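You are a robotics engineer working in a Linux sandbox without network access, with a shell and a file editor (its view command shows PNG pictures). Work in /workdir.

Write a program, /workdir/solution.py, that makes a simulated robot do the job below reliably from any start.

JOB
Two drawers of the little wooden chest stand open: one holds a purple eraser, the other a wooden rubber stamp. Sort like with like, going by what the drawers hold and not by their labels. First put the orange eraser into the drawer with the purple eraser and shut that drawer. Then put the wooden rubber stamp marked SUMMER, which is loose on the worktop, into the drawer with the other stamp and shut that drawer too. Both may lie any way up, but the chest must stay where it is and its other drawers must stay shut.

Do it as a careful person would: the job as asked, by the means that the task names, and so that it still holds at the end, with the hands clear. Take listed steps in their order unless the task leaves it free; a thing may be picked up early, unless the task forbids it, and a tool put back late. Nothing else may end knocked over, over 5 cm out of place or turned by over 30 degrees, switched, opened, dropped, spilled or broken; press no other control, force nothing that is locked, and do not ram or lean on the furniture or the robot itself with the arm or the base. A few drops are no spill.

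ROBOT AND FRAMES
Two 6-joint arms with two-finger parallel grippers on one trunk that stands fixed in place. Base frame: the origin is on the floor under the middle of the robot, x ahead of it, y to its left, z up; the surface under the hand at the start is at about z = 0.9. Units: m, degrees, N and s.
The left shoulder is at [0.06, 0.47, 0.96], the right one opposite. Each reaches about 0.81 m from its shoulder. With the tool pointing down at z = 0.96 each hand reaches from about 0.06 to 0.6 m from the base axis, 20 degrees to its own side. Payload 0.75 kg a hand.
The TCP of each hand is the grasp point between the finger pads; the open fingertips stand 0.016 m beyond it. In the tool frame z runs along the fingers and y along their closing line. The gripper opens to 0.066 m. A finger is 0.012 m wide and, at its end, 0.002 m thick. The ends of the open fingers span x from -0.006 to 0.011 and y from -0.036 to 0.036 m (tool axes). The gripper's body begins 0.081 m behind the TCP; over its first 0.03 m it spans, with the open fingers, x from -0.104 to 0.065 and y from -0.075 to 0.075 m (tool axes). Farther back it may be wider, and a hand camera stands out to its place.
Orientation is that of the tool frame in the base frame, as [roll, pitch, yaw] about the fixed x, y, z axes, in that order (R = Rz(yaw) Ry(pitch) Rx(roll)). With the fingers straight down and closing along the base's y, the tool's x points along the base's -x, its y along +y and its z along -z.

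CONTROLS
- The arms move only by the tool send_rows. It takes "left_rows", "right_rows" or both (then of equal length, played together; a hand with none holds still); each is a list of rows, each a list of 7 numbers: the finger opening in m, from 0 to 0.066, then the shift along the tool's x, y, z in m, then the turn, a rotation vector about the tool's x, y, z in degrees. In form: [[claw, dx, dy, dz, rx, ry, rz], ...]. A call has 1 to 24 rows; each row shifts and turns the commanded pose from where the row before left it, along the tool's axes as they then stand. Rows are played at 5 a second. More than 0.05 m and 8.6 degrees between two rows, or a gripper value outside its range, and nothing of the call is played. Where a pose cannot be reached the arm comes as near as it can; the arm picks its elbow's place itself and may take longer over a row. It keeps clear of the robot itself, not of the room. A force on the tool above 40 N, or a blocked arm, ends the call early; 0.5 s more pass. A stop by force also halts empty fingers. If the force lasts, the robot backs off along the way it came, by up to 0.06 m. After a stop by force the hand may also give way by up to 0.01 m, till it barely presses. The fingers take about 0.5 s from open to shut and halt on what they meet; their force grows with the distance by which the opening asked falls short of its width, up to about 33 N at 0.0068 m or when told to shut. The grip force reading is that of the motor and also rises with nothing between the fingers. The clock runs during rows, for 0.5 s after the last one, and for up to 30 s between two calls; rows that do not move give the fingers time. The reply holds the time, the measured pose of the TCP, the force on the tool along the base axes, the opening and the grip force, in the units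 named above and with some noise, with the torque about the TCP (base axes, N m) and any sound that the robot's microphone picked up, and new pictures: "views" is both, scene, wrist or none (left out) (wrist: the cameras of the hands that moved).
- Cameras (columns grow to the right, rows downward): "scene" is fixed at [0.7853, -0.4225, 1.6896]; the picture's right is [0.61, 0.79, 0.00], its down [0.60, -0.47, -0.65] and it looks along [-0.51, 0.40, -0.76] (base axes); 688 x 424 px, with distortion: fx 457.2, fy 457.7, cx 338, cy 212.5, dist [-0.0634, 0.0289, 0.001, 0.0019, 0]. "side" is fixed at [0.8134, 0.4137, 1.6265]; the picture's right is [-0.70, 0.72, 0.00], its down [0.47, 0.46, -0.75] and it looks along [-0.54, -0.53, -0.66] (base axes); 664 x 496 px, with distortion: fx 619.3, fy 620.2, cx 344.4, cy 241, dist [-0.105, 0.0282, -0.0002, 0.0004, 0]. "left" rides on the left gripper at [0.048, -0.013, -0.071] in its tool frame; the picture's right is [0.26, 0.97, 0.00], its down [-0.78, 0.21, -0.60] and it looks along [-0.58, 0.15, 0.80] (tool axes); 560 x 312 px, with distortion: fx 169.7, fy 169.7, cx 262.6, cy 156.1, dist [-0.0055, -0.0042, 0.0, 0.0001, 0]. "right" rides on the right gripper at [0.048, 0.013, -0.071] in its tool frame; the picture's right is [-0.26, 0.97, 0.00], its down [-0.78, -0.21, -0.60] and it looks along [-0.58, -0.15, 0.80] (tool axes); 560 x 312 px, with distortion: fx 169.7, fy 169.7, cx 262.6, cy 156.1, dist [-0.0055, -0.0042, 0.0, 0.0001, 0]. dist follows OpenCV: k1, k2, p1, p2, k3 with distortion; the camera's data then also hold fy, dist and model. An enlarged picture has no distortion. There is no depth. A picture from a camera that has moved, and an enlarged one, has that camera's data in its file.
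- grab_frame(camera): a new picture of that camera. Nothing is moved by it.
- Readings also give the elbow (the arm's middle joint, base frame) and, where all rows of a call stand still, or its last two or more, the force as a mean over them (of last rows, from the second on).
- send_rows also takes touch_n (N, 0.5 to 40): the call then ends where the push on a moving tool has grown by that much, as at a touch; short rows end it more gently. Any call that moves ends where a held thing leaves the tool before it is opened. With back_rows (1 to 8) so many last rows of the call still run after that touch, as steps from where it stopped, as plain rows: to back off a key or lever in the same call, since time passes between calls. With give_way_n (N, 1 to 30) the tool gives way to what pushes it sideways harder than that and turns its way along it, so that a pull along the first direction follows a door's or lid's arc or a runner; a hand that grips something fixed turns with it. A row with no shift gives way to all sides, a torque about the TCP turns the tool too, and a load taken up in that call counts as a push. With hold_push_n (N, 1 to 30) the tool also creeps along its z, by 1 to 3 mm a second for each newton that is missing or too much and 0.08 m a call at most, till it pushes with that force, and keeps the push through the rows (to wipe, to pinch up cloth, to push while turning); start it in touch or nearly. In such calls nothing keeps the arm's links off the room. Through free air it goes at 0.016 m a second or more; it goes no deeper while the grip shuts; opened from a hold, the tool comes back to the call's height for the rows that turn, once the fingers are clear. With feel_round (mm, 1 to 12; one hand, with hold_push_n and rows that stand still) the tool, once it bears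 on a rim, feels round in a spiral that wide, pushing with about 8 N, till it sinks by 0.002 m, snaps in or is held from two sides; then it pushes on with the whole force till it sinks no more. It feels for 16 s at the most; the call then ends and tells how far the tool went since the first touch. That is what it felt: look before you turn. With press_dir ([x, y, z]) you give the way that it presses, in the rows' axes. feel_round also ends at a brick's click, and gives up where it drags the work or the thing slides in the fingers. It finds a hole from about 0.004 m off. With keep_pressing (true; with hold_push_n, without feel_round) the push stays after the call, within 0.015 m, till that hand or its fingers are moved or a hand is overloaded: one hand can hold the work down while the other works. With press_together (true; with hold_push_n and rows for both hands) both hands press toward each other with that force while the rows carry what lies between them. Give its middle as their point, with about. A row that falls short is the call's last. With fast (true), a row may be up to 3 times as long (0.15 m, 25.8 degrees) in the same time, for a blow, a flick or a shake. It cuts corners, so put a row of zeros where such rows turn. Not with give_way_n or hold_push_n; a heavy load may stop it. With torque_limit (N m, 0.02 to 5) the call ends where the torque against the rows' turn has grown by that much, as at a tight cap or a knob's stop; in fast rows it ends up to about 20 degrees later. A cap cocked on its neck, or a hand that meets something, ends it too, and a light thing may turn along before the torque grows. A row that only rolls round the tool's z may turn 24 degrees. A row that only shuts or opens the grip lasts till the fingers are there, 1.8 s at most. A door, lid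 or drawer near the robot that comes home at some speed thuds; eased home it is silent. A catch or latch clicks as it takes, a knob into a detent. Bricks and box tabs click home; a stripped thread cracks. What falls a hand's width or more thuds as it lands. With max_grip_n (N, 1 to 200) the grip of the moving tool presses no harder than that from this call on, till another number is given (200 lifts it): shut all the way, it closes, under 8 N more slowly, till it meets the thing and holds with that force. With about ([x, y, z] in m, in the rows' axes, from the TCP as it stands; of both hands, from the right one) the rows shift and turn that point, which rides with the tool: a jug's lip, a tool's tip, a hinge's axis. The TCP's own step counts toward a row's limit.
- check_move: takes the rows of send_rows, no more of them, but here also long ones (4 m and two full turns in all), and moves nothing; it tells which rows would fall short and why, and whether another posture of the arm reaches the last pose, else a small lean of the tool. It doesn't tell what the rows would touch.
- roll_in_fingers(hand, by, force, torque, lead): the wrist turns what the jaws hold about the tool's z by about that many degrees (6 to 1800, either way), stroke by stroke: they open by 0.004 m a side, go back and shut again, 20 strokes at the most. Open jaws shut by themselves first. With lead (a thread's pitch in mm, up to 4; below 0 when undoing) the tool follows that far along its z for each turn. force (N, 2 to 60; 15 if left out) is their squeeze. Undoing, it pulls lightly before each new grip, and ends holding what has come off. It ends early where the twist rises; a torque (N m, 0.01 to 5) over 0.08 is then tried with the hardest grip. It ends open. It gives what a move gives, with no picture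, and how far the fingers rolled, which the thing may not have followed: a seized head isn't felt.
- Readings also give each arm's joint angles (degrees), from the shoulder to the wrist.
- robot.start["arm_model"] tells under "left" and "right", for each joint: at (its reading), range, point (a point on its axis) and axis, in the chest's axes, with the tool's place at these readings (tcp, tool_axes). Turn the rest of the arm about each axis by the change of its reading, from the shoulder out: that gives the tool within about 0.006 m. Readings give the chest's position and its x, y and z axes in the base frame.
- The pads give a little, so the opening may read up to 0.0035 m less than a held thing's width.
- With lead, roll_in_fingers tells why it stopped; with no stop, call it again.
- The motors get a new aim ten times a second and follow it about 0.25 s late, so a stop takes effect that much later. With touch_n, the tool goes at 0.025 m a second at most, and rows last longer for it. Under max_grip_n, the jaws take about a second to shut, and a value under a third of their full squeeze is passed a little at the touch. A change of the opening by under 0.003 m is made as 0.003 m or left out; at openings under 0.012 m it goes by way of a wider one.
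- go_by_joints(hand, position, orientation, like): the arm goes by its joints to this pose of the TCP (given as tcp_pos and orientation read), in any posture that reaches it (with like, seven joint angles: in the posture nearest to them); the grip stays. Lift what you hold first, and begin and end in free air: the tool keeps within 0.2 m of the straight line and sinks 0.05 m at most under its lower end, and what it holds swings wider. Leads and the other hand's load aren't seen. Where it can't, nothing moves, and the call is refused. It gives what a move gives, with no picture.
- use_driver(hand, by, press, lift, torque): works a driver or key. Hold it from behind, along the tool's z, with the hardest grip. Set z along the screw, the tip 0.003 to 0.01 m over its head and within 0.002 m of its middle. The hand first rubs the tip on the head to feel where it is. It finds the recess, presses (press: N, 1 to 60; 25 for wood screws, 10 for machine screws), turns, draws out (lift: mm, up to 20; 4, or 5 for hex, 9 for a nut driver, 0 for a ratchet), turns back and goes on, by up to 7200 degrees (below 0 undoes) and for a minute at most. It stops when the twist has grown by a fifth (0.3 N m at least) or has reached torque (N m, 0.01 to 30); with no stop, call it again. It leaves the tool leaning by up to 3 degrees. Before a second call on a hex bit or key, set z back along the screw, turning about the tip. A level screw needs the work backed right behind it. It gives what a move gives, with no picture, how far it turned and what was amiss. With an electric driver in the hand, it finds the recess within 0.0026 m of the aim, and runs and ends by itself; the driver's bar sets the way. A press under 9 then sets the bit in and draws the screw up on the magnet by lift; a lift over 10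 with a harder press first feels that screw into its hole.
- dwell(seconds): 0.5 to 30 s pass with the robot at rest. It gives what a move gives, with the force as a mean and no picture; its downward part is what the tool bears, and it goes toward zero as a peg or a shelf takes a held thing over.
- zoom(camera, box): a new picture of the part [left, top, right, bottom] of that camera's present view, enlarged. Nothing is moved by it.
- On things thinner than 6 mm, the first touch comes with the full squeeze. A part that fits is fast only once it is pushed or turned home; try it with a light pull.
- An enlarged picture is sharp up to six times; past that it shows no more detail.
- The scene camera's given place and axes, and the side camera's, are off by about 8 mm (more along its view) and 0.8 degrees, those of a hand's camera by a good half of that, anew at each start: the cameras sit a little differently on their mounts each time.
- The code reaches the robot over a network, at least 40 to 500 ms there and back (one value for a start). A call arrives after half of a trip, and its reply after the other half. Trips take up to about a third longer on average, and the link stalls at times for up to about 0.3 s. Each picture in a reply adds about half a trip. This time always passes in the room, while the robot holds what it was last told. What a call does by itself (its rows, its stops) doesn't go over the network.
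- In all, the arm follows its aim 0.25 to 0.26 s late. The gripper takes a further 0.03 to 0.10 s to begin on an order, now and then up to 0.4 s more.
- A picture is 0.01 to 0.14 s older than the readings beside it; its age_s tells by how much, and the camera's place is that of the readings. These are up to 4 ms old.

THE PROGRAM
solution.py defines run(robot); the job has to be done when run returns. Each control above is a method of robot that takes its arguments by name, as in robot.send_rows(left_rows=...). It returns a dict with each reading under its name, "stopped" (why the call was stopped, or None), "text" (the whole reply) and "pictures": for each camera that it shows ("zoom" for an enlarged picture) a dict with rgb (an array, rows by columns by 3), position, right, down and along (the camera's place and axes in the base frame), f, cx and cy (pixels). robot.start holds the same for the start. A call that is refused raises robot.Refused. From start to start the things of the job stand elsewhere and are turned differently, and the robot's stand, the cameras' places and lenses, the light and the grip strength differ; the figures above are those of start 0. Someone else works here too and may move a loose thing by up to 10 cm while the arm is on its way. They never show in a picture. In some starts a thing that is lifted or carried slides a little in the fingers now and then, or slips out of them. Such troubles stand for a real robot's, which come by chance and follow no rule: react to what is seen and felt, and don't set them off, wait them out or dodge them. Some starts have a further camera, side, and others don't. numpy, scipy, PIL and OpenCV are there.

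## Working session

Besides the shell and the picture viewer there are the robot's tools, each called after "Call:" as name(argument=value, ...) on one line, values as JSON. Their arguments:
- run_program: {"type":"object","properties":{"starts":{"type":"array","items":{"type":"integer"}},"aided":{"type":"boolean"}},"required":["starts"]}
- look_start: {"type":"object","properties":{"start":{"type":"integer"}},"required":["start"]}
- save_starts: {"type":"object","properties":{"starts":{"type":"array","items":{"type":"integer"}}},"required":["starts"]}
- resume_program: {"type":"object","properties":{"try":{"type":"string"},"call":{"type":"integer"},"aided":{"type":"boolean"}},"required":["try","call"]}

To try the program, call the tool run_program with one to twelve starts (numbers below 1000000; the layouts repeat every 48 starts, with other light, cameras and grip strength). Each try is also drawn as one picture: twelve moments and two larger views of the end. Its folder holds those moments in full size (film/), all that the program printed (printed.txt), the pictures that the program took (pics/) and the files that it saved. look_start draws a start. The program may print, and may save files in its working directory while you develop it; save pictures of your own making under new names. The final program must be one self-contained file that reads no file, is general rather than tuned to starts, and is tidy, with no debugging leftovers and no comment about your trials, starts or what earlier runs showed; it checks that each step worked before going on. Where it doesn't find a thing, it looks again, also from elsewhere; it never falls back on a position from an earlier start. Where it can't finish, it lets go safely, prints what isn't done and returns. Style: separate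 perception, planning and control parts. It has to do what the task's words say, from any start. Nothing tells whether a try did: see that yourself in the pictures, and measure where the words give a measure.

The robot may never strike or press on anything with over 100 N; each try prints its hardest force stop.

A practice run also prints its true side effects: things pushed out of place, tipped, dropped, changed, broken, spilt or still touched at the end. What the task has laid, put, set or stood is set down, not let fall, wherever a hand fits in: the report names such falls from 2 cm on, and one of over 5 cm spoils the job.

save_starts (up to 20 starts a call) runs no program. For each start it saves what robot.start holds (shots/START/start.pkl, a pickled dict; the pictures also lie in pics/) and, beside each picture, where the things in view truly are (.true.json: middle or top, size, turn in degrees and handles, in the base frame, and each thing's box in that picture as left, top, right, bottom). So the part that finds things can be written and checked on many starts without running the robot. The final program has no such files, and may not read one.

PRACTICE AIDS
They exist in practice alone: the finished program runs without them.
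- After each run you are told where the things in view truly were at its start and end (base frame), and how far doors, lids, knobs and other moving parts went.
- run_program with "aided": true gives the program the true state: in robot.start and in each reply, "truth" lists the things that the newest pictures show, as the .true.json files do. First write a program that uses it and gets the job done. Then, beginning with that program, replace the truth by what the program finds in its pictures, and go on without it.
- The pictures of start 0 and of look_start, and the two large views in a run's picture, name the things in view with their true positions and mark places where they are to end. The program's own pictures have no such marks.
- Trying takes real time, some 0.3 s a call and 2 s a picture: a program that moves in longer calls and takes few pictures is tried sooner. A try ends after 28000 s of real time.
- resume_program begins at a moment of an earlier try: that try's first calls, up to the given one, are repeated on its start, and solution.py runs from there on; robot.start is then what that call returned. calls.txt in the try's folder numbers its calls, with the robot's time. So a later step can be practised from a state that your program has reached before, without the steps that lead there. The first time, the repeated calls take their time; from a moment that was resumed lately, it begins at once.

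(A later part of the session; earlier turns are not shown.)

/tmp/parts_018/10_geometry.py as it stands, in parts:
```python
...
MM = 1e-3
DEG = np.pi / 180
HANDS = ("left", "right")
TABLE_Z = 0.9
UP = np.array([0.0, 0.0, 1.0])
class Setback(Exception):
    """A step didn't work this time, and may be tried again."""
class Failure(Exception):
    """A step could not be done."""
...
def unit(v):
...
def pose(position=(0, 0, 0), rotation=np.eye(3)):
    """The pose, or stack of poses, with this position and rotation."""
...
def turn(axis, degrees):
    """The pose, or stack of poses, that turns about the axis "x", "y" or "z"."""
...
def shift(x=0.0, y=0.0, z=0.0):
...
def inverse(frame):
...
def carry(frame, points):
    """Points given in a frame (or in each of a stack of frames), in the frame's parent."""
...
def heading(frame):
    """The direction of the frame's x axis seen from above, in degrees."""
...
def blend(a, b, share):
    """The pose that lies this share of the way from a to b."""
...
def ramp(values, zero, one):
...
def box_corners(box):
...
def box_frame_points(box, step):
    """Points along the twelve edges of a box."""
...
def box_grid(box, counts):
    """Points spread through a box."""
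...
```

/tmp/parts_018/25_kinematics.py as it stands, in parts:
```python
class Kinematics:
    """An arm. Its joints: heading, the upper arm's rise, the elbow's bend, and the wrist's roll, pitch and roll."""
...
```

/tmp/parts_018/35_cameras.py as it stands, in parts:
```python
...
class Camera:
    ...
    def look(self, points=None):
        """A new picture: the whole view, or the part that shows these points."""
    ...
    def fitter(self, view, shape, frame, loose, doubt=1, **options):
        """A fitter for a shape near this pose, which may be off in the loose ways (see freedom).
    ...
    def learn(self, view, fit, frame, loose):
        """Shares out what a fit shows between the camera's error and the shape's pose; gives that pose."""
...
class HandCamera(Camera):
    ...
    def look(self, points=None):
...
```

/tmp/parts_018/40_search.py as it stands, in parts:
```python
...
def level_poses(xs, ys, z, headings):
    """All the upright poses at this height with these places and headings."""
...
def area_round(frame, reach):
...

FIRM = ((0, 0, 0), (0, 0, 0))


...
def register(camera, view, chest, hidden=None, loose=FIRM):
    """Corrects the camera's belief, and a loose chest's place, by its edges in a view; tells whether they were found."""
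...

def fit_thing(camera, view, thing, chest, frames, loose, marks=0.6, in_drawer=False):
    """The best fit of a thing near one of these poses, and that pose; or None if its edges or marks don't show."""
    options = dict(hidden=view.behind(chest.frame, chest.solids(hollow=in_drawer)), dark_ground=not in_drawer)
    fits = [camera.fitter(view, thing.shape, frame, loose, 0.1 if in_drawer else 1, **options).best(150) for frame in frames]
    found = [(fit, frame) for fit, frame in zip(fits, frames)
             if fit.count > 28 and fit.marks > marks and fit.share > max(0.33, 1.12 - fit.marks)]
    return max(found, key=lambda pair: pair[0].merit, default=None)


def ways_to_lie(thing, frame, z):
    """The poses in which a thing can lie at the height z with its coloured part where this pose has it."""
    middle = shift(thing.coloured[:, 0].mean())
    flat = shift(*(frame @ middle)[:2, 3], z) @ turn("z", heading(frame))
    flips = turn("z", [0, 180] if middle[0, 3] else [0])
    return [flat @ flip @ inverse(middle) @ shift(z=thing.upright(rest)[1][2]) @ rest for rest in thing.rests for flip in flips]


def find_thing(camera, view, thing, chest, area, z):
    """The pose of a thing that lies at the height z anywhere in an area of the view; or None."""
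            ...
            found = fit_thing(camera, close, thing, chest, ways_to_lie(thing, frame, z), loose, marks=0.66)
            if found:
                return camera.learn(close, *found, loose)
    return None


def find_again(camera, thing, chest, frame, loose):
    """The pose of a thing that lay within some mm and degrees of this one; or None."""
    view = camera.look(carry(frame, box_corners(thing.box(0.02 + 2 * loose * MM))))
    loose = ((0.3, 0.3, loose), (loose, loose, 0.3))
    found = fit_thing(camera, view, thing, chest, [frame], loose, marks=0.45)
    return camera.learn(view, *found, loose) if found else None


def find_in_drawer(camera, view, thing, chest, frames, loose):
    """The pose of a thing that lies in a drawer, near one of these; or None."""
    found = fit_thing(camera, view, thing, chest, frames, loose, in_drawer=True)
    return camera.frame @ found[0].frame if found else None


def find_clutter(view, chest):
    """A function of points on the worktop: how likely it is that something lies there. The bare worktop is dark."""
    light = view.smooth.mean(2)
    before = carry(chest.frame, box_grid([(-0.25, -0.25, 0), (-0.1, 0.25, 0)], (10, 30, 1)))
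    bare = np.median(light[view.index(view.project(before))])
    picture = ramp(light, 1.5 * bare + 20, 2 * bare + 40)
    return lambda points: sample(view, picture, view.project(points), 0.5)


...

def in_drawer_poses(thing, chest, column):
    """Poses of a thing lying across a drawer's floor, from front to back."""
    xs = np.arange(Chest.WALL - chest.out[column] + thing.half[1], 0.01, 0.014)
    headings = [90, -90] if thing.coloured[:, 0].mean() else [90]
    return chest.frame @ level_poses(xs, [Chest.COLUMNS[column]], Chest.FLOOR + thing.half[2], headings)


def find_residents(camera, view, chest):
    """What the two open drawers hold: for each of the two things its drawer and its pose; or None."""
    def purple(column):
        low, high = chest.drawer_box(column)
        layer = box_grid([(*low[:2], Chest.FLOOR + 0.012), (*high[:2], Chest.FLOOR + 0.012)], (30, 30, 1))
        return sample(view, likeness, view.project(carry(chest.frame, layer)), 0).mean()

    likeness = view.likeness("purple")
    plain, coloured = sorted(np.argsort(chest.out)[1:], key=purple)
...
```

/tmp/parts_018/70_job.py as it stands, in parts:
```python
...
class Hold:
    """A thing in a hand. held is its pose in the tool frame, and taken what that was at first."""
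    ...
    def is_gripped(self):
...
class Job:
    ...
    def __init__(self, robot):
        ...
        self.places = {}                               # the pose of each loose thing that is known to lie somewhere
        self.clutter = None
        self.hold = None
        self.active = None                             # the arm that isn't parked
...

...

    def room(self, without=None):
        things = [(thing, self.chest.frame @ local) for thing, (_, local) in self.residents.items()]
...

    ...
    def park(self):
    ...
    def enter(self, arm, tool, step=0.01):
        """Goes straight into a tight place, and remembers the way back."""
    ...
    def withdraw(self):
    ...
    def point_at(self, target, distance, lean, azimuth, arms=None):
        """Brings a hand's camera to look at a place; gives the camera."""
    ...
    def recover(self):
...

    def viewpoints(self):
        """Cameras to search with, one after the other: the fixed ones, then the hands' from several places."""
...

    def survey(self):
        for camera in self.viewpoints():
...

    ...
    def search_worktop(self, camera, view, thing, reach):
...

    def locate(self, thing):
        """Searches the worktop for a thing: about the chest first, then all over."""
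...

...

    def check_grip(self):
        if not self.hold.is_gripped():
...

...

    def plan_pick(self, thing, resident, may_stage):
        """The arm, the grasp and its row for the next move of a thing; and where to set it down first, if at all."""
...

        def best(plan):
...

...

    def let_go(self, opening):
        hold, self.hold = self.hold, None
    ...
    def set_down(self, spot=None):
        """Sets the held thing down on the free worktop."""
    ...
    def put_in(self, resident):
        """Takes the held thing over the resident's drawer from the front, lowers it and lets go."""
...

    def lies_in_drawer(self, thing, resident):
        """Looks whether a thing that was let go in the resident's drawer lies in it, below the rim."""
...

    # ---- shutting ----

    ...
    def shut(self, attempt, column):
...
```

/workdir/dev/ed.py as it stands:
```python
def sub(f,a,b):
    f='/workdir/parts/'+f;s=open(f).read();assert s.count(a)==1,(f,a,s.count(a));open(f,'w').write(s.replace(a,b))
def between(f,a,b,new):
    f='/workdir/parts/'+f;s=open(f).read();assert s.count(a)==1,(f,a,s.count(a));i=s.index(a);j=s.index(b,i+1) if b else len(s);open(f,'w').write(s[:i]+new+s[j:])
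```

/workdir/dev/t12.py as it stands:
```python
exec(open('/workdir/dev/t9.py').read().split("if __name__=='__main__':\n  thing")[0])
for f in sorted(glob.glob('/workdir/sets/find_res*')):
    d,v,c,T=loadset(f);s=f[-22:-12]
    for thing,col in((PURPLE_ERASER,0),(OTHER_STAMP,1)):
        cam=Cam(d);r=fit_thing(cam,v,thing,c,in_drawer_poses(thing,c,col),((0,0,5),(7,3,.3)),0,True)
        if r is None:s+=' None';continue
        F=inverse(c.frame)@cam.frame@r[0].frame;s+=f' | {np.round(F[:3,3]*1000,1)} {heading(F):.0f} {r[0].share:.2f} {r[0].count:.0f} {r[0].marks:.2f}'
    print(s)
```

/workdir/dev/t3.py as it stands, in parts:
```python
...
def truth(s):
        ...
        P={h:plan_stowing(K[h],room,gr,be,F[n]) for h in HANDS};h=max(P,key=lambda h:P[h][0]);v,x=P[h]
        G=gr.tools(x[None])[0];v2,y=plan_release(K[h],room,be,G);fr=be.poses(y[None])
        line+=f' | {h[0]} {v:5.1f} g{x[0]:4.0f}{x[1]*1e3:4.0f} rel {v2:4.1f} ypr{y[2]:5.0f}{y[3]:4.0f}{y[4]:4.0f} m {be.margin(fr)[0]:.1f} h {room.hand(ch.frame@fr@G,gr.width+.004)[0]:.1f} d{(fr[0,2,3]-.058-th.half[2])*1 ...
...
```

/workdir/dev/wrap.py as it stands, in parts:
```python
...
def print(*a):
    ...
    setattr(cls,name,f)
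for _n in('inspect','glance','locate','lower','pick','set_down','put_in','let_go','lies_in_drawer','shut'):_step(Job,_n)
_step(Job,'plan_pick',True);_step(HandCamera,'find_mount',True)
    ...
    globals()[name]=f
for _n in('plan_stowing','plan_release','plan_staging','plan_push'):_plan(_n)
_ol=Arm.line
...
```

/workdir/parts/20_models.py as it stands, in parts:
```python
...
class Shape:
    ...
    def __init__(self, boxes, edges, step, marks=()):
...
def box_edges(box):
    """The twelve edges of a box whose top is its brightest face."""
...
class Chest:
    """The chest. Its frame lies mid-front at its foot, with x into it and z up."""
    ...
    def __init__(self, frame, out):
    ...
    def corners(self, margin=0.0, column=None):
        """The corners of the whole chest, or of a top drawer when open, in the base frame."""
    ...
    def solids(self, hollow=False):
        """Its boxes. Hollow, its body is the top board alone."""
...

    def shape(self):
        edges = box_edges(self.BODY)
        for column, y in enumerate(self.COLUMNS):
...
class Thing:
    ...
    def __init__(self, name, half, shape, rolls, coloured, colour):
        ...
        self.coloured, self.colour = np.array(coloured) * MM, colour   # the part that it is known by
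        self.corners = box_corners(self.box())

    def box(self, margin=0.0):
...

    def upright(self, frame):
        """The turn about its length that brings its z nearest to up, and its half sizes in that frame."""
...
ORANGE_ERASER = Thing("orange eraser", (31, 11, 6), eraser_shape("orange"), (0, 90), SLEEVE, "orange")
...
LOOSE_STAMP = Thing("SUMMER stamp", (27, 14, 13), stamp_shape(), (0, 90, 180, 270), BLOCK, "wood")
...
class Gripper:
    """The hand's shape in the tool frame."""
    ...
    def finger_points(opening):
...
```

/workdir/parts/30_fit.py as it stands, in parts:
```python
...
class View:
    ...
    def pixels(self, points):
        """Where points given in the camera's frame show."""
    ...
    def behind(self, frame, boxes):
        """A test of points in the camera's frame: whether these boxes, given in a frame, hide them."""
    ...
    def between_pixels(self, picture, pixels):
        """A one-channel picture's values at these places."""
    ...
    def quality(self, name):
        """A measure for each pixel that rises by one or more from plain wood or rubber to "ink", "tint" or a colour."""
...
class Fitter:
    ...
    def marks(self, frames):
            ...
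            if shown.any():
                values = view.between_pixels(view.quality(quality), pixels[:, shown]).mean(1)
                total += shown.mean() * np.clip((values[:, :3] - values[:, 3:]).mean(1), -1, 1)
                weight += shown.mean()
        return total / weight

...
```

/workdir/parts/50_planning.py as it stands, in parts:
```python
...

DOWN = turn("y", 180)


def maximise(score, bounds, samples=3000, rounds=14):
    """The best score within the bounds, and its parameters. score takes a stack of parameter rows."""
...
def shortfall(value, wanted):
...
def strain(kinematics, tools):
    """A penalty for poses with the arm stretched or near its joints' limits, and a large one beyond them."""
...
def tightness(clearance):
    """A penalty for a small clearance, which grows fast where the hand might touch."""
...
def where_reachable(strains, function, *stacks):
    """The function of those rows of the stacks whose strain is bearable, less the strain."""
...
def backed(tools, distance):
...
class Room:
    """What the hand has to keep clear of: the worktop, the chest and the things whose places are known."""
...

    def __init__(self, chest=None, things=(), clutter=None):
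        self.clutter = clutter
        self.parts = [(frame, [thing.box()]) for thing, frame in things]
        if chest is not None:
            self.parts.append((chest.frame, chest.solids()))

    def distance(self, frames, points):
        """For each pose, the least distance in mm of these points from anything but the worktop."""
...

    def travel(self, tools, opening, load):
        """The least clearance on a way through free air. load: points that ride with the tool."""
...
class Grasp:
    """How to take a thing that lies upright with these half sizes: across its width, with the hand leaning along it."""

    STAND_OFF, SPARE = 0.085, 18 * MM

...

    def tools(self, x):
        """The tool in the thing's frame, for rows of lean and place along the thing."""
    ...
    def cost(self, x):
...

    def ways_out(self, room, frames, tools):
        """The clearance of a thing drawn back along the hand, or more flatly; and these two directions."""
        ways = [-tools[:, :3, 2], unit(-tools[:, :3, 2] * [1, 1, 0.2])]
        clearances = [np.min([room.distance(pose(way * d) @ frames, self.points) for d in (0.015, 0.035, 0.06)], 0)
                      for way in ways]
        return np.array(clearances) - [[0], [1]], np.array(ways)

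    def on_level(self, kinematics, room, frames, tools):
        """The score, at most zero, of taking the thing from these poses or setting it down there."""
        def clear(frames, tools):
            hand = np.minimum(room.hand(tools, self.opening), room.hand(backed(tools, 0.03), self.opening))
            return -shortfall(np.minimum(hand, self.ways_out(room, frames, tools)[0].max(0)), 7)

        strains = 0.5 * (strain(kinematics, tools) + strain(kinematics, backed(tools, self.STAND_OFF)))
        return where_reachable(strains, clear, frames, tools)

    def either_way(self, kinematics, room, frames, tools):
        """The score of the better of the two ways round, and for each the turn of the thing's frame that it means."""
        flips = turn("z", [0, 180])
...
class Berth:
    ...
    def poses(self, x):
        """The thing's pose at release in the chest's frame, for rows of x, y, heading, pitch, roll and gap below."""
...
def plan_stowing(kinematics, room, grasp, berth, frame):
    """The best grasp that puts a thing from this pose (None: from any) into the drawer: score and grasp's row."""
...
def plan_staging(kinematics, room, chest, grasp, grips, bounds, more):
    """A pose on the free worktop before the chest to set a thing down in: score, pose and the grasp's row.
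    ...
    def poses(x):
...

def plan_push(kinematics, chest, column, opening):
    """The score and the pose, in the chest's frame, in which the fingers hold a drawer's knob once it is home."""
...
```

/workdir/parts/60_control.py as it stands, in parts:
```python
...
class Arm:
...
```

```bash
cd /workdir && sed -i "1s/.*/exec(open('\/workdir\/dev\/t9.py').read().split(\"\\\\nif __name__\")[0])/" /tmp/t.py && head -1 /tmp/t.py && python /tmp/t.py
```

```text
exec(open('/workdir/dev/t9.py').read().split("\nif __name__")[0])
56_22 eye [-0.64  0.07  0.77]  | 1tint 1.0 0.42 | 1ink 1.0 -0.28 | 2tint 1.0 4.54 | 2ink 1.0 4.86
51_22 eye [-0.66  0.08  0.74]  | 1tint 1.0 0.64 | 1ink 1.0 0.22 | 2tint 1.0 3.56 | 2ink 1.0 3.12
49_25 eye [-0.86  0.07  0.51]  | 1tint 1.0 0.26 | 1ink 1.0 0.39 | 2tint 1.0 2.67 | 2ink 1.0 3.23
49_31 eye [-0.9   0.12  0.41]  | 1tint 1.0 0.19 | 1ink 1.0 0.21 | 2tint 1.0 2.12 | 2ink 1.0 1.97
51_27 eye [-0.67  0.12  0.73]  | 1tint 1.0 0.68 | 1ink 1.0 0.04 | 2tint 1.0 3.97 | 2ink 1.0 3.70
56_28 eye [-0.67  0.11  0.73]  | 1tint 1.0 0.63 | 1ink 1.0 0.02 | 2tint 1.0 4.56 | 2ink 1.0 4.86
65_19 eye [0.39 0.65 0.65]  | 1tint 1.0 0.94 | 1ink 1.0 0.38 | 2tint 1.0 1.12 | 2ink 1.0 2.27
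51_16 eye [-0.06  0.63 -0.77] 
```

```bash
cd /workdir && cat > /tmp/e1.py <<'EOF'
exec(open('/workdir/dev/ed.py').read())
sub('30_fit.py','''                values = view.between_pixels(view.quality(quality), pixels[:, shown]).mean(1)
                total += shown.mean() * np.clip((values[:, :3] - values[:, 3:]).mean(1), -1, 1)
                weight += shown.mean()
''','''                normal = unit(np.cross(points[-1, 0] - points[0, 0], points[0, 1] - points[0, 0]))
                size = shown.mean() * ramp(abs(normal @ unit(eye - points[8, 0])), 0.1, 0.3)
                values = view.between_pixels(view.quality(quality), pixels[:, shown]).mean(1)
                total += size * np.clip((values[:, :3] - values[:, 3:]).mean(1), -1, 1)
                weight += size
''')
EOF
python /tmp/e1.py; python dev/t9.py o;  python dev/t9.py S; python dev/t12.py | tail -5
```

```text
good low 52_22:0.49/0.24/42/1 49_20:0.93/0.42/53/1 48_19:0.93/0.61/99/1 49_31:0.93/0.61/107/1 67_24:0.93/0.62/100/1 51_27:0.93/0.64/113/1 49_45:0.93/0.66/106/1 67_22:0.93/0.66/106/1 49_47:0.93/0.69/111/1 48_26:0.93/0.70/115/1 50_23:0.93/0.73/117/1 49_25:0.93/0.73/128/1 53_23:0.93/0.74/129/1 51_57:0.93/0.75/132/1
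bad high 65_19:0.81/0.21/32/0 51_16:0.50/0.42/42/0 65_20:0.26/0.45/101/0
good low 49_169:-0.02/0.91/78/-1 49_173:-0.01/0.95/82/-1 49_191:0.02/0.98/85/-1 51_172:0.03/0.21/26/-1 49_194:0.03/0.98/61/-1 51_140:0.05/0.18/9/-1 67_138:0.07/0.33/20/0 51_158:0.54/0.17/27/1 49_167:0.61/0.43/69/1 67_120:0.63/0.53/50/1 67_130:0.69/0.78/26/1 67_114:0.73/0.57/83/1 51_144:0.78/0.62/100/1 51_179:0.78/0.62/101/1
bad high 51_173:0.62/0.30/27/1 51_138:0.33/0.66/79/1 58_99:0.27/0.80/69/-1 65_137:0.25/0.39/32/1 49_132:0.12/0.66/106/0 53_118:0.12/0.62/84/0 49_133:0.10/0.60/96/0 51_174:0.10/0.25/27/1 49_136:0.07/0.81/131/0 49_138:0.07/0.77/124/0
17_start53 | [ -5.6 -77.7  64.1] -90 0.78 75 0.75 | [-6.1 -0.  71.6] 90 0.58 94 0.87
17_start56 | [ -5.6 -78.   63.9] -90 0.70 96 0.95 | [-6.  -0.1 71.5] 90 0.54 87 0.89
17_start62 | [ -5.3 -78.   63.9] -90 0.70 95 0.68 | [-5.9 -0.1 71.6] 90 0.64 104 0.91
17_start65 | [ -5.4 -77.9  64. ] -89 0.75 102 0.95 | [-5.8 -0.1 71.6] 90 0.54 88 0.90
17_start67 | [ -5.  -77.7  64.1] -90 0.73 72 0.84 | [-5.3  0.1 71.2] 90 0.41 63 0.86
```

```bash
cd /workdir && cat > /tmp/e1.py <<'EOF'
exec(open('/workdir/dev/ed.py').read())
between('40_search.py','def fit_thing(','def find_thing(','''def fit_thing(camera, view, thing, chest, frames, loose, marks=0.6, in_drawer=False):
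    """The fits of a thing near these poses in which its edges and marks show, each with that pose; the best first."""
    options = dict(hidden=view.behind(chest.frame, chest.solids(hollow=in_drawer)), dark_ground=not in_drawer)
    fits = [camera.fitter(view, thing.shape, frame, loose, 0.1 if in_drawer else 1, **options).best(150) for frame in frames]
    found = [(fit, frame) for fit, frame in zip(fits, frames)
             if fit.count > 28 and fit.marks > marks and fit.share > max(0.33 if in_drawer else 0.5, 1.12 - fit.marks)]
    return sorted(found, key=lambda pair: -pair[0].merit)


def ways_to_lie(thing, frame, z):
    """The poses in which a thing can lie at the height z with its coloured part where this pose has it."""
    middle = shift(thing.coloured[:, 0].mean())
    flat = shift(*(frame @ middle)[:2, 3], z) @ turn("z", heading(frame))
    turns = turn("z", [0] if thing.symmetric else [0, 90, 180, 270])
    return [flat @ way @ inverse(middle) @ thing.resting(rest) for rest in thing.rests for way in turns]


''')
sub('40_search.py','''            if found:
                return camera.learn(close, *found, loose)''','''            if found:
                return camera.learn(close, *found[0], loose)''')
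between('40_search.py','def find_again(','def find_clutter(','''def find_again(camera, thing, chest, frame, loose):
    """The pose of a thing that lay within some mm and degrees of this one; or None."""
    view = camera.look(carry(frame, box_corners(thing.box(0.02 + 2 * loose * MM))))
    if not on_worktop(frame):
        return find_in_drawer(camera, view, thing, chest, [frame], ((3, 3, 3), (2, 2, 1)))
    loose = ((0.3, 0.3, loose), (loose, loose, 0.3))
    found = fit_thing(camera, view, thing, chest, [frame], loose, marks=0.45)
    return camera.learn(view, *found[0], loose) if found else None


def find_in_drawer(camera, view, thing, chest, frames, loose, others=()):
    """The pose of a thing that lies in a drawer near one of these, and neither in its boards nor in other things; or None."""
    room, core = Room(chest, others, hollow=True), box_grid(thing.box(-3 * MM), (7, 4, 3))
    for fit, _ in fit_thing(camera, view, thing, chest, frames, loose, in_drawer=True):
        if room.distance((camera.frame @ fit.frame)[None], core)[0] > -1:
            return camera.frame @ fit.frame
    return None


''')
between('40_search.py','def in_drawer_poses(','def find_residents(','''def in_drawer_poses(thing, chest, column):
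    """Poses of a thing lying across a drawer's floor, from front to back."""
    xs = np.arange(Chest.WALL - chest.out[column] + thing.half[1], 0.01, 0.014)
    headings = [90] if thing.symmetric else [90, -90]
    return chest.frame @ level_poses(xs, [Chest.COLUMNS[column]], Chest.FLOOR + thing.half[2], headings)


def tumbled_poses(thing, chest, column):
    """Poses of a thing that has fallen into the middle of a drawer: every way round, flat or leaning."""
    middle = chest.frame @ shift(-chest.out[column] / 2, Chest.COLUMNS[column], Chest.FLOOR)
    return [middle @ thing.resting(turn("z", way) @ turn("y", lean) @ rest) for rest in thing.rests
            for way in range(0, 180 if thing.symmetric else 360, 30) for lean in (0, 30, -30)]


''')
sub('40_search.py','''FIRM = ((0, 0, 0), (0, 0, 0))
''','''def on_worktop(frame):
    return frame[2, 3] < TABLE_Z + Chest.BOTTOM


FIRM = ((0, 0, 0), (0, 0, 0))
''')
sub('20_models.py','''        self.corners = box_corners(self.box())
''','''        self.symmetric = self.coloured[:, 0].mean() == 0               # whether its two ends look alike
        self.corners = box_corners(self.box())
''')
sub('20_models.py','''    def upright(self, frame):''','''    def resting(self, turned):
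        """This turn of it, raised so that it just touches the height zero."""
        return shift(z=-carry(turned, self.corners)[:, 2].min()) @ turned

    def upright(self, frame):''')
sub('20_models.py','''    def shape(self):
        edges = box_edges(self.BODY)''','''    def holds(self, column, points):
        """Whether these points lie inside a top drawer, low enough for it to shut."""
        x, y, z = carry(inverse(self.frame), points).T
        inside = x.min() > -self.out[column] - MM and np.abs(y - self.COLUMNS[column]).max() < self.HALF + MM
        return inside and self.BOTTOM - MM < z.min() and z.max() < self.CEILING - MM

    def shape(self):
        edges = box_edges(self.BODY)''')
sub('50_planning.py','''clutter=None):
        self.clutter''','''clutter=None, hollow=False):
        self.clutter''')
sub('50_planning.py','chest.solids()))','chest.solids(hollow)))')
between('50_planning.py','    STAND_OFF, SPARE','    def tools(self, x):','''    def __init__(self, half, spare=18 * MM):
        self.half, self.opening = half, 2 * half[1] + spare
        self.bounds = [(-58, 58), (8 * MM - half[0], half[0] - 8 * MM)]
        self.points = box_frame_points([-half, half], 6 * MM)

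''')
between('50_planning.py','    def ways_out(','    def either_way(','''    def ways_out(self, room, frames, tools):
        """The clearance that a thing keeps or gains when drawn back along the hand, more flatly or straight up;
        and these directions."""
        ways = np.array([-tools[:, :3, 2], unit(-tools[:, :3, 2] * [1, 1, 0.2]), np.broadcast_to(UP, (len(tools), 3))])
        clearances = [np.min([room.distance(pose(way * d) @ frames, self.points) for d in (0.01, 0.02, 0.04, 0.06)], 0)
                      for way in ways]
        return clearances + shortfall(room.distance(frames, self.points), 6) - [[0], [1], [1]], ways

    def on_level(self, kinematics, room, frames, tools):
        """The score, at most zero, of taking the thing from these poses or setting it down there."""
        def clear(frames, tools):
            hand = np.minimum(room.hand(tools, self.opening), room.hand(backed(tools, 0.03), self.opening))
            return -tightness(np.minimum(hand, self.ways_out(room, frames, tools)[0].max(0)))

        strains = 0.5 * (strain(kinematics, tools) + strain(kinematics, backed(tools, STAND_OFF)))
        return where_reachable(strains, clear, frames, tools)

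''')
sub('50_planning.py','''DOWN = turn("y", 180)
''','''DOWN = turn("y", 180)
STAND_OFF = 0.085                                      # how far back the hand stops for a look at what it goes for
''')
sub('50_planning.py','''def plan_push(''','''def plan_drag(kinematics, room, chest, half, frame):
    """How to draw a thing away from the chest with the shut fingers pressed on its top.

    Gives the score, the tool in the thing's frame and the shift of both.
    """
    fingers, points = Gripper.finger_points(0), box_frame_points([-half, half], 6 * MM)

    def tools(x):
        turned = turn("z", x[:, 2]) @ turn("y", -x[:, 3]) @ turn("z", x[:, 4]) @ DOWN
        tips = carry(turned, fingers)
        return shift(x[:, 0], x[:, 1], half[2]) @ pose(-tips[np.arange(len(x)), tips[..., 2].argmin(1)]) @ turned

    def ways(x):
        return (chest.frame @ turn("z", x[:, 5]))[:, :3, 0] * -0.08

    def clear(x, pressing, way):
        hand = [room.hand(t, 0) for t in (pressing, backed(pressing, 0.03), pose(way / 2) @ pressing, pose(way) @ pressing)]
        thing = [room.distance(pose(share * way) @ frame, points) + slack for share in (0.15, 0.3, 0.6, 1)]
        borne = [x[:, :2], x[:, :2] + 1.3 * half[2] * (unit(way) @ frame[:3, :2])]
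        foothold = np.min((half[:2] - np.abs(borne)) / MM, (0, 2))
        crowding = 30 * room.clutter(carry(pose(way) @ frame, points * [1, 1, 0] - [0, 0, half[2]])).mean(1)
        return -tightness(np.min(hand + thing, 0)) - tightness(foothold) - crowding

    def score(x):
        pressing, way = frame @ tools(x), ways(x)
        strains = sum(strain(kinematics, t) for t in (pressing, backed(pressing, STAND_OFF), pose(way) @ pressing)) / 3
        return where_reachable(strains, clear, x, pressing, way) - 0.01 * (x[:, 3] + np.abs(x[:, 4]) + 2 * np.abs(x[:, 5]))

    slack = shortfall(room.distance(frame[None], points), 6)
    bounds = [(-half[0], half[0]), (-half[1], half[1]), (-180, 180), (0, 60), (-180, 180), (-50, 50)]
    value, x = maximise(score, bounds, 4000, 14)
    return value, tools(x[None])[0], pose(ways(x[None])[0])


def plan_push(''')

# job
between('70_job.py','    def viewpoints(self):','    def survey(self):','''    def viewpoints(self, skip=0):
        """Cameras to search with, one after the other: the fixed ones, then the hands' from several places.

        The first few are put off to the end.
        """
        places = [((0.42, y, TABLE_Z), 0.27, 20, 0) for y in (0.1, -0.2, 0.4, -0.55, 0.7)]
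        if self.chest:
            before = carry(self.chest.frame, [(-0.06, 0, 0)])[0]
            places = [(before, 0.2, 45, azimuth) for azimuth in (0, 50, -50)] + places
        sources = self.fixed + places
        for source in sources[skip:] + sources[:skip]:
            try:
                if source in self.fixed:
                    self.park()
                yield source if source in self.fixed else self.point_at(*source)
            except Setback:
                self.recover()

''')
between('70_job.py','    def locate(self, thing):','    def check_grip(self):','''    def search_drawer(self, thing, column, guesses, loose):
        """Looks into an open drawer for a thing near one of these poses; gives its pose or None."""
        for lean, azimuth in ((20, 0), (25, 40), (25, -40)):
            camera = self.point_at(self.chest.corners(0, column).mean(0), 0.12, lean, azimuth)
            view = camera.look(self.chest.corners(0.025, column))
            if register(camera, view, self.chest):
                frame = find_in_drawer(camera, view, thing, self.chest, guesses, loose, self.things(thing))
                if frame is not None:
                    return frame
        return None

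    def sightings(self, thing, skip):
        """What look after look shows of a thing: the worktop about the chest, the open drawers, the whole worktop."""
        for reach in (0.45, 0.9):
            for count, camera in enumerate(self.viewpoints(skip), 1):
                register(camera, camera.look(self.chest.corners(0.04)), self.chest)
                yield self.search_worktop(camera, camera.look(), thing, reach)
                if count == len(self.fixed) and thing in self.handled:
                    for column, _ in self.residents.values():
                        guesses = tumbled_poses(thing, self.chest, column)
                        yield self.search_drawer(thing, column, guesses, ((12, 12, 10), (12, 10, 4)))

    def locate(self, thing):
        """Searches for a thing. Each time that a sighting has proved of no use, another camera looks first."""
        for frame in self.sightings(thing, self.misses % 5):
            if frame is not None:
                return frame
        raise Failure(f"the {thing.name} wasn't found")

    def sight(self, camera, thing, loose):
        """Looks again at a thing from close by, and at the chest if that is near."""
        frame = self.places.pop(thing)
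        if Room(self.chest).distance(frame[None], thing.corners)[0] < 50:
            register(camera, camera.look(self.chest.corners(0.02)), self.chest)
        found = find_again(camera, thing, self.chest, frame, loose)
        if found is not None:
            self.places[thing] = found
            return
        found = find_thing(camera, camera.look(), thing, self.chest, area_round(frame, 0.13), TABLE_Z)
        if found is not None:
            self.places[thing] = found
        else:
            self.misses += 1
        raise Setback(f"the {thing.name} isn't where it was")

''')
between('70_job.py','    def room(self, without=None):','    def travel(','''    def things(self, without=None):
        """The things whose places are known, with their poses."""
        residents = [(thing, self.chest.frame @ local) for thing, (_, local) in self.residents.items()]
        return residents + [(thing, frame) for thing, frame in self.places.items() if thing is not without]

    def room(self, without=None):
        return Room(self.chest, self.things(without), self.clutter)

''')
sub('70_job.py','''        self.clutter = None
''','''        self.handled = set()                           # the things that a hand has had
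        self.misses = 0                                # how many sightings have proved of no use
        self.clutter = None
''')
between('70_job.py','    def plan_pick(','    def let_go(','''    def best_arm(self, plan):
        """The plan of the arm that scores best, followed by that arm."""
        return max(((*plan(arm.kinematics), arm) for arm in self.arms.values()), key=lambda result: result[0])

    def plan_pick(self, thing, resident, may_stage):
        """The arm, the grasp and its row for the next move of a thing, and where to set it down first, if at all.

        Gives None if no hand can take it where it lies.
        """
        roll, half = thing.upright(self.places[thing])
        frame, room, berth = self.places[thing] @ roll, self.room(thing), self.berth(resident, half)
        grasp = Grasp(half) if on_worktop(frame) else Grasp(half, 8 * MM)
        score, row, arm = self.best_arm(lambda kinematics: plan_stowing(kinematics, room, grasp, berth, frame))
        if score < 2.5 and (may_stage or score < -3):
            ideal, last_row, last_arm = self.best_arm(lambda kinematics: plan_stowing(kinematics, room, grasp, berth, None))

            def staging(kinematics):
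                def more(x, frames):
                    grips = grasp.tools(x)
                    taking = grasp.either_way(kinematics, room, np.broadcast_to(frame, grips.shape), grips)[0]
                    again = grasp.either_way(last_arm.kinematics, room, frames, grasp.tools(last_row[None]))[0]
                    return taking + again - grasp.cost(x)
                return plan_staging(kinematics, room, self.chest, grasp, grasp.tools, grasp.bounds, more)

            if ideal < -3:
                raise Failure(f"no hand can take the {thing.name} to its drawer")
            if ideal > score + 0.8:
                value, spot, staging_row, staging_arm = self.best_arm(staging)
                if value > (-9 if score < -3 else min(score - ideal, -3)):
                    return staging_arm, grasp, staging_row, spot
        return (arm, grasp, row, None) if score >= -3 else None

    def approach(self, arm, thing, tool):
        """Goes straight to a thing, looking at it on the way. tool gives the goal by what is known of it."""
        camera = self.cameras[arm.hand]
        self.travel(arm, backed(tool(), STAND_OFF))
        self.sight(camera, thing, 8)
        self.enter(arm, backed(tool(), 0.028), 0.015)
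        arm.settle(backed(tool(), 0.028), 2 * MM)
        self.sight(camera, thing, 2)
        self.enter(arm, tool(), 0.006)
        arm.settle(tool(), 1.5 * MM)

    def pick(self, thing, arm, grasp, row):
        roll, room, grip = thing.upright(self.places[thing])[0], self.room(thing), grasp.tools(row[None])
        planned, flip = grasp.either_way(arm.kinematics, room, (self.places[thing] @ roll)[None], grip)

        def tool():
            frame = self.places[thing] @ roll @ flip
            if grasp.on_level(arm.kinematics, room, frame, frame @ grip)[0] < planned[0] - 3:
                raise Setback(f"the {thing.name} lies otherwise than it seemed to")
            return (frame @ grip)[0]

        arm.opening = grasp.opening
        self.approach(arm, thing, tool)
        arm.grip(0)
        self.handled.add(thing)
        hold = Hold(arm, thing, self.places.pop(thing))
        hold.roll = roll @ flip[0]
        if not hold.is_gripped():
            arm.grip(grasp.opening)
            raise Setback(f"the fingers missed the {thing.name}")
        self.hold = hold
        clearances, ways = grasp.ways_out(room, (hold.frame @ hold.roll)[None], arm.tool[None])
        drawn_out = shift(z=3 * MM) @ pose(0.06 * ways[np.argmax(np.minimum(clearances[:, 0], [9, 8, 7])), 0]) @ arm.tool
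        self.way_back = [drawn_out, blend(shift(z=3 * MM) @ arm.tool, drawn_out, 0.1)]
        self.withdraw()

    def drag(self, thing):
        """Draws a thing that the fingers can't get round out from the chest, by pressing on its top."""
        roll, half = thing.upright(self.places[thing])
        frame, room = self.places[thing] @ roll, self.room(thing)
        score, grip, way, arm = self.best_arm(lambda kinematics: plan_drag(kinematics, room, self.chest, half, frame))
        if score < -14 or not on_worktop(frame):
            del self.places[thing]
            self.misses += 1
            raise Setback(f"no hand can get at the {thing.name}")

        def tool():
            pressing = self.places[thing] @ roll @ grip
            if room.hand(pressing[None], 0)[0] < min(room.hand((frame @ grip)[None], 0)[0] - 2, 4):
                raise Setback(f"the {thing.name} lies otherwise than it seemed to")
            return shift(z=2 * MM) @ pressing

        arm.opening = 0
        self.approach(arm, thing, tool)
        start, force = shift(z=-2 * MM) @ tool(), -4 * UP
        self.places[thing] = way @ self.places[thing]
        arm.push(shift(z=2 * MM) @ start, start, force, 2 * MM)
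        arm.push(start, way @ start, force, 5 * MM)
        self.way_back = [backed(shift(z=0.01) @ arm.tool, 0.04), shift(z=0.01) @ arm.tool]
        self.withdraw()
        self.sight(self.cameras[arm.hand], thing, 8)

''')
between('70_job.py','    def lies_in_drawer(','    # ---- shutting','''    def look_after_release(self, thing, column):
        """Looks how a thing has come to lie that was let go in a drawer."""
        frame = self.places.pop(thing)
        flat = shift(*frame[:2, 3], TABLE_Z + Chest.FLOOR) @ turn("z", heading(frame))
        guesses = [shift(z=-7 * MM) @ frame] + [flat @ thing.resting(rest) for rest in thing.rests]
        frame = self.search_drawer(thing, column, guesses, ((8, 8, 8), (4, 4, 3)))
        if frame is not None:
            self.places[thing] = frame

    def fetch(self, thing, resident, may_stage):
        """Takes a thing into a hand, or else moves it to where it is easier to take."""
        plan = self.plan_pick(thing, resident, may_stage)
        if plan is None:
            return self.drag(thing)
        arm, grasp, row, spot = plan
        self.pick(thing, arm, grasp, row)
        if spot is not None:
            self.set_down(spot)

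    def stow(self, attempt, thing, resident):
        column = self.residents[resident][0]
        for round_ in range(5):
            if self.hold:
                self.put_in(resident)
                self.look_after_release(thing, column)
            if thing not in self.places:
                self.places[thing] = self.locate(thing)
            if self.chest.holds(column, carry(self.places[thing], box_corners(thing.box(-0.6 * MM)))):
                return
            self.fetch(thing, resident, may_stage=round_ == 0)
        raise Setback(f"the {thing.name} isn't in its drawer")

''')
EOF
python /tmp/e1.py; sed -i "s/'lies_in_drawer'/'look_after_release','drag','search_drawer'/; s/'plan_staging','plan_push'/'plan_staging','plan_push','plan_drag'/" dev/wrap.py; grep -n "\.width\|STAND_OFF" parts/*.py dev/t3.py | grep -v "arm.width\|self.width" ; dev/build.sh dev; cat runs/018_start93/calls.txt | sed -n 28,40p; sed -n 1,60p runs/018_start93/log.txt | cut -c1-190
```

```text
parts/50_planning.py:6:STAND_OFF = 0.085                                      # how far back the hand stops for a look at what it goes for
parts/50_planning.py:158:        strains = 0.5 * (strain(kinematics, tools) + strain(kinematics, backed(tools, STAND_OFF)))
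parts/50_planning.py:298:        strains = sum(strain(kinematics, t) for t in (pressing, backed(pressing, STAND_OFF), pose(way) @ pressing)) / 3
parts/70_job.py:293:        self.travel(arm, backed(tool(), STAND_OFF))
dev/t3.py:18:        line+=f' | {h[0]} {v:5.1f} g{x[0]:4.0f}{x[1]*1e3:4.0f} rel {v2:4.1f} ypr{y[2]:5.0f}{y[3]:4.0f}{y[4]:4.0f} m {be.margin(fr)[0]:.1f} h {room.hand(ch.frame@fr@G,gr.width+.004)[0]:.1f} d{(fr[0,2,3]-.058-th.half[2])*1e3:3.0f} b{K[h].inverse(ch.frame@fr[0]@G)[2]/DEG:3.0f}'
28 63.4 s send_rows
29 63.6 s zoom
30 66.0 s send_rows
31 66.2 s zoom
32 69.6 s send_rows
33 70.5 s go_by_joints
34 75.2 s send_rows
35 75.3 s zoom
36 75.9 s zoom
37 76.2 s zoom
38 102.4 s send_rows
39 102.5 s zoom
40 103.7 s go_by_joints
[3] find_mount -> True
[7] find_mount -> True
  [10] find_chest scene f1 mk 0.50 sh 0.81 n 404 su 1.5 corr [  1.6  10.  -10.8] 0.6 -> chest [539.6 -58.3 900. ] rpy[0. 0. 0.] out [75. 75.  0.]
[10] inspect 0
  [12] register right f2 mk 0.50 sh 0.80 n 355 su 1.7 corr [-3.9 -6.8  0.8] 2.0 -> True
  [12] drawer_out   -> 0.0750 T[75, 75, 0] chest[0.6, -0.05, 0.952]
  [12] drawer_out   -> 0.0750 T[75, 75, 0] chest[0.6, -0.05, 0.952]
  [12] drawer_out   -> 0.0003 T[75, 75, 0] chest[0.6, -0.05, 0.952]
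  [13] register right f3 mk 0.50 sh 0.72 n 258 su 0.6 corr [-0.1  0.3  0.3] 0.1 -> True
  [13] find_in_drawer right f4 mk 0.95 sh 0.81 n 81 su 0.3 corr [0. 0. 0.] 0.0 -> [ 534.7 -136.2  964. ] rpy[  0.   0. -90.] ERR [-0.3  0.2  0. ] yaw0 T(0)
  [13] find_in_drawer right f5 mk 0.87 sh 0.64 n 104 su 1.9 corr [0. 0. 0.] 0.0 -> [534.1 -58.4 971.5] rpy[-0. -0. 90.] ERR [-0.5 -0.   0.5] yaw0 T(0)
[13] glance 0 
  [15] register side f6 mk 0.50 sh 0.76 n 376 su 1.5 corr [  4.8 -10.7  -0.9] 0.7 -> True
  [17] find_thing side f7 mk 0.93 sh 0.77 n 122 su 2.0 corr [ 0.5 -0.2  0.1] 0.1 -> [ 464.2 -177.2  906. ] rpy[  0.  -0. -76.] ERR [-0.   1.5 -0. ] yaw-0 T(0)
  [21] find_thing side f8 mk 0.02 sh 0.67 n 40 su 2.3 corr [0. 0. 0.] 0.0 -> None
  [22] register scene f9 mk 0.50 sh 0.80 n 399 su 0.0 corr [ 0. -0.  0.] 0.0 -> True
  [27] find_thing scene f10 mk 0.03 sh 0.51 n 37 su 2.5 corr [0. 0. 0.] 0.0 -> None
  plan_stowing -44.3 [58. 23.]
  plan_stowing 1.4 [-37.2  -4.5]
  plan_stowing -14.3 [58. 23.]
  plan_stowing 4.7 [5.4 6.4]
  plan_staging -25.9 [321.2 -63.1 906. ] rpy[  0.   0. -31.]
  plan_staging -0.3 [359.5 -59.1 906. ] rpy[0. 0. 6.]
[27] plan_pick -> right  [-41.3   0. ] [359.5 -59.1 906. ] rpy[0. 0. 6.]
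[27] pick orange eraser right  [-41.3   0. ]
  [29] find_again right f11 mk 0.90 sh 0.85 n 136 su 0.5 corr [ 1.4  1.4 -0.5] 0.8 -> [ 464.7 -177.3  906. ] rpy[  0.  -0. -76.] ERR [ 0.5  1.4 -0. ] yaw-1 T(0)
    [30] line e[ 0.4 -0.8  1. ] F[4. 0. 7.] w40.1 b71
  [31] find_again right f12 mk 0.20 sh 0.09 n 15 su 0.5 corr [0. 0. 0.] 0.0 -> None
>> Trying again: the orange eraser isn't where it was.
    [32] line e[ 0.5  0.1 -0.5] F[ 1.  2. -7.] w40.1 b67
[33] locate orange eraser
  [35] register scene f13 mk 0.50 sh 0.80 n 398 su 0.0 corr [-0.  0. -0.] 0.0 -> True
  [37] find_thing scene f14 mk 0.87 sh 0.45 n 57 su 2.2 corr [-0.1  0.  -0. ] 0.0 -> [464.8 -92.2 911. ] rpy[ 90.   0. -77.] ERR [-5.  -0.5  5. ] yaw0 T(0)
  plan_stowing -25.1 [49.8  9.7]
  plan_stowing -5.4 [-7.  -2.2]
  plan_stowing -8.5 [58.  13.3]
  plan_stowing 6.6 [44.8 -0. ]
  plan_staging -8.9 [335.7 -59.4 911. ] rpy[ 0.  0. -3.]
  plan_staging -11.9 [381.6 -59.1 911. ] rpy[  0.   0. -33.]
[37] plan_pick -> left  [-52.3 -16.8] [335.7 -59.4 911. ] rpy[ 0.  0. -3.]
[37] pick orange eraser left  [-52.3 -16.8]
  [39] find_again left f15 mk 0.56 sh 0.46 n 82 su 3.6 corr [0. 0. 0.] 0.0 -> None
>> Trying again: the orange eraser isn't where it was.
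[40] locate orange eraser
  [42] register scene f16 mk 0.50 sh 0.80 n 397 su 0.1 corr [ 0.1 -0.   0. ] 0.0 -> True
  [44] find_thing scene f17 mk 0.87 sh 0.45 n 56 su 2.2 corr [-0.1  0.  -0. ] 0.0 -> [464.8 -92.2 911. ] rpy[ 90.   0. -77.] ERR [-5.  -0.5  5. ] yaw0 T(0)
  plan_stowing -26.0 [48.8 12.8]
  plan_stowing -5.4 [-7.1 -2.1]
  plan_stowing -8.5 [58.  13.3]
  plan_stowing 6.6 [44.8 -0. ]
  plan_staging -8.9 [333.  -58.5 911. ] rpy[ 0.  0. -0.]
  plan_staging -11.9 [376.6 -59.1 911. ] rpy[  0.   0. -45.]
[44] plan_pick -> left  [-52.6 -16.7] [333.  -58.5 911. ] rpy[ 0.  0. -0.]
[44] pick orange eraser left  [-52.6 -16.7]
  [46] find_again left f18 mk 0.55 sh 0.45 n 80 su 3.2 corr [0. 0. 0.] 0.0 -> None
>> Trying again: the orange eraser isn't where it was.
[47] locate orange eraser
  [49] register scene f19 mk 0.50 sh 0.80 n 397 su 0.1 corr [ 0.1 -0.   0. ] 0.0 -> True
  [51] find_thing scene f20 mk 0.87 sh 0.44 n 56 su 2.2 corr [-0.1  0.  -0. ] 0.0 -> [464.8 -92.2 911. ] rpy[ 90.   0. -77.] ERR [-5.  -0.5  5. ] yaw0 T(0)
  plan_stowing -25.1 [49.8  9.7]
```

```bash
cd /workdir && cat > dev/t13.py <<'EOF'
# coverage: things moved at random; can they be picked or dragged?
exec(open('/workdir/dev/t3.py').read().split("for s in [int")[0])
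rng=np.random.default_rng(int(sys.argv[1]));n=0
while n<int(sys.argv[2]):
    s=rng.integers(48);col=rng.integers(2)
    st=pickle.load(open(f'shots/{s}/start.pkl','rb'));T=truth(s);g=T['gems drawer']['centre'];ch=Chest(shift(g[0]+.027,g[1],.9),[.075*(col==0),.075,0])
    K={h:Kinematics(st,h) for h in HANDS};th,nm=((ORANGE_ERASER,'eraser'),(LOOSE_STAMP,'summer stamp'))[col]
    a=rng.uniform(0,2*np.pi);d=rng.uniform(.05,.1);F=shift(d*np.cos(a),d*np.sin(a))@pose(T[nm]['centre'])@turn('z',T[nm]['yaw'])
    room=Room(ch,[],lambda p:np.zeros(p.shape[:-1]));gr=Grasp(th.half)
    if room.distance(F[None],gr.points)[0]<3:continue
    n+=1
    if room.distance(F[None],gr.points)[0]>50:continue
    def take(h):return maximise(lambda x:gr.either_way(K[h],room,np.broadcast_to(F,(len(x),4,4)),gr.tools(x))[0]-gr.cost(x),gr.bounds,400,6)[0]
    v=max(take(h) for h in HANDS)
    if v>-8:continue
    t0=time.time();P={h:plan_drag(K[h],room,ch,th.half,F) for h in HANDS};h=max(P,key=lambda h:P[h][0]);L=inverse(ch.frame)@F;tool=F@P[h][1]
    print(n,s,nm[:6],(L[:2,3]*1e3).round(),round(heading(L)),f'take {v:.1f} drag {h[0]} {P[h][0]:.1f} tip',(carry(P[h][1],Gripper.TIP[None])[0]*1e3).round(),'lean',round(np.arccos(-tool[2,2])/DEG),'clear',room.hand(tool[None],0).round(1),'way',(P[h][2][:2,3]*1e3).round(),f'{time.time()-t0:.0f}s',flush=True)
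EOF
sed -i 's/gr.width+.004/be.release/; s/plan_release(K\[h\],room,be,G)/plan_release(K[h],room,be,G,None)/' dev/t3.py; timeout 550 python dev/t13.py 0 400
```

```text
4 18 summer [ 23. 257.] 56 take -41.3 drag l -0.1 tip [ -2. -12.  14.] lean 14 clear [45.] way [-80.  -0.] 1s
87 18 summer [-19. 150.] 56 take -30.7 drag l -0.2 tip [  5. -12.  15.] lean 18 clear [18.1] way [-80.  -0.] 2s
125 18 summer [-36. 186.] 56 take -20.8 drag l -0.1 tip [ 12. -12.  14.] lean 12 clear [39.9] way [-80.  -0.] 3s
127 45 eraser [-47. -27.] -76 take -30.2 drag r -10.0 tip [18.  7. 10.] lean 56 clear [0.7] way [-79.  -9.] 3s
170 37 eraser [ -34. -142.] 168 take -11.9 drag r -0.1 tip [-22.  -3.   7.] lean 10 clear [7.1] way [-80.  -0.] 3s
206 41 summer [-44.  23.] 108 take -23.7 drag l -1.4 tip [ 11. -10.  17.] lean 59 clear [7.2] way [-79.   9.] 3s/workdir/dev/t13.py:17: RuntimeWarning: invalid value encountered in arccos
  print(n,s,nm[:6],(L[:2,3]*1e3).round(),round(heading(L)),f'take {v:.1f} drag {h[0]} {P[h][0]:.1f} tip',(carry(P[h][1],Gripper.TIP[None])[0]*1e3).round(),'lean',round(np.arccos(-tool[2,2])/DEG),'clear',room.hand(tool[None],0).round(1),'way',(P[h][2][:2,3]*1e3).round(),f'{time.time()-t0:.0f}s',flush=True)
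Traceback (most recent call last):
  File "/workdir/dev/t13.py", line 17, in <module>
    print(n,s,nm[:6],(L[:2,3]*1e3).round(),round(heading(L)),f'take {v:.1f} drag {h[0]} {P[h][0]:.1f} tip',(carry(P[h][1],Gripper.TIP[None])[0]*1e3).round(),'lean',round(np.arccos(-tool[2,2])/DEG),'clear',room.hand(tool[None],0).round(1),'way',(P[h][2][:2,3]*1e3).round(),f'{time.time()-t0:.0f}s',flush=True)
                                                                                                                                                                    ~~~~~^^^^^^^^^^^^^^^^^^^^^^^^^^^
ValueError: cannot convert float NaN to integer
```

```bash
cd /workdir && cat > /tmp/t.py <<'EOF'
exec(open('/workdir/dev/t3.py').read().split("for s in [int")[0])
s=18;st=pickle.load(open(f'shots/{s}/start.pkl','rb'));T=truth(s);print(T['summer stamp'],T['gems drawer'])
g=T['gems drawer']['centre'];ch=Chest(shift(g[0]+.027,g[1],.9),[0,.075,0]);K=Kinematics(st,'left');th=LOOSE_STAMP
F=ch.frame@shift(.023,.257,.013)@turn('z',56);gr=Grasp(th.half);room=Room(ch)
for lean in(-50,-30,-10,0,10,30,50):
  for fl in(0,180):
    t=F@turn('z',fl)@gr.tools(np.array([[lean,0]]));print(lean,fl,(K.inverse(t)/DEG).round(),room.hand(t,gr.opening))
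EOF
python /tmp/t.py
```

```text
{'name': 'summer stamp', 'centre': [0.483, 0.189, 0.913], 'size': [0.054, 0.028, 0.026], 'yaw': 56.0, 'tilt': 0, 'foot_top_z': [0.9, 0.926]} {'name': 'gems drawer', 'centre': [0.518, -0.05, 0.97], 'handles': [[0.457, -0.05, 0.97]], 'moves': 'slides', 'axis': [-1.0, 0.0, 0.0], 'now': 0.075, 'shut_open': [0.0, 0.075], 'box': [313, 157, 354, 201]}
-50 0 [[ -44.   25.   30.   49.   94. -101.]] [-4.95135516]
-50 180 [[-12.   9.  -6. -50. 113.  97.]] [15.80085424]
-30 0 [[-38.  28.  28.  30.  92. -93.]] [20.93066916]
-30 180 [[-17.  14.  -2. -31. 110.  98.]] [45.]
-10 0 [[-31.  28.  23.  10.  94. -86.]] [45.]
-10 180 [[-24.  23.  14. -10. 101.  98.]] [45.]
0 0 [[-27.  26.  19.  -0.  97. -83.]] [45.]
0 180 [[-28.  26.  20.   0.  97.  96.]] [39.20720291]
10 0 [[-23.  23.  13. -10. 101. -81.]] [45.]
10 180 [[-31.  28.  24.  10.  94.  93.]] [27.68602753]
30 0 [[-17.  13.  -2. -31. 110. -82.]] [45.]
30 180 [[-38.  28.  29.  30.  92.  86.]] [9.42761905]
50 0 [[-12.   9.  -6. -50. 113. -82.]] [-1.94251024]
50 180 [[-44.  24.  31.  49.  94.  79.]] [-12.19872862]
```

```bash
cd /workdir && cat >> /tmp/t.py <<'EOF'
x=np.array([[-30,0],[30,0],[0,0.]]);Fs=np.broadcast_to(F,(3,4,4));print(gr.either_way(K,room,Fs,gr.tools(x))[0]);t=Fs@gr.tools(x)
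print(strain(K,t),strain(K,backed(t,STAND_OFF)),(K.inverse(backed(t,STAND_OFF))/DEG).round(),gr.ways_out(room,Fs,t)[0])
EOF
python /tmp/t.py | tail -8
```

```text
50 0 [[-12.   9.  -6. -50. 113. -82.]] [-1.94251024]
50 180 [[-44.  24.  31.  49.  94.  79.]] [-12.19872862]
[-60.70493984 -60.44963134 -69.74846191]
[ 0.92913147 57.47252069  3.25173041] [ 60.48074821 101.39005686  77.35848428] [[-42.  21.  -3.  32. 112. -86.]
 [-13.  19. -16. -32. 117. -82.]
 [-27.  24.  -8.  -0. 114. -83.]] [[50. 50. 50.]
 [49. 49. 49.]
 [49. 49. 49.]]
```

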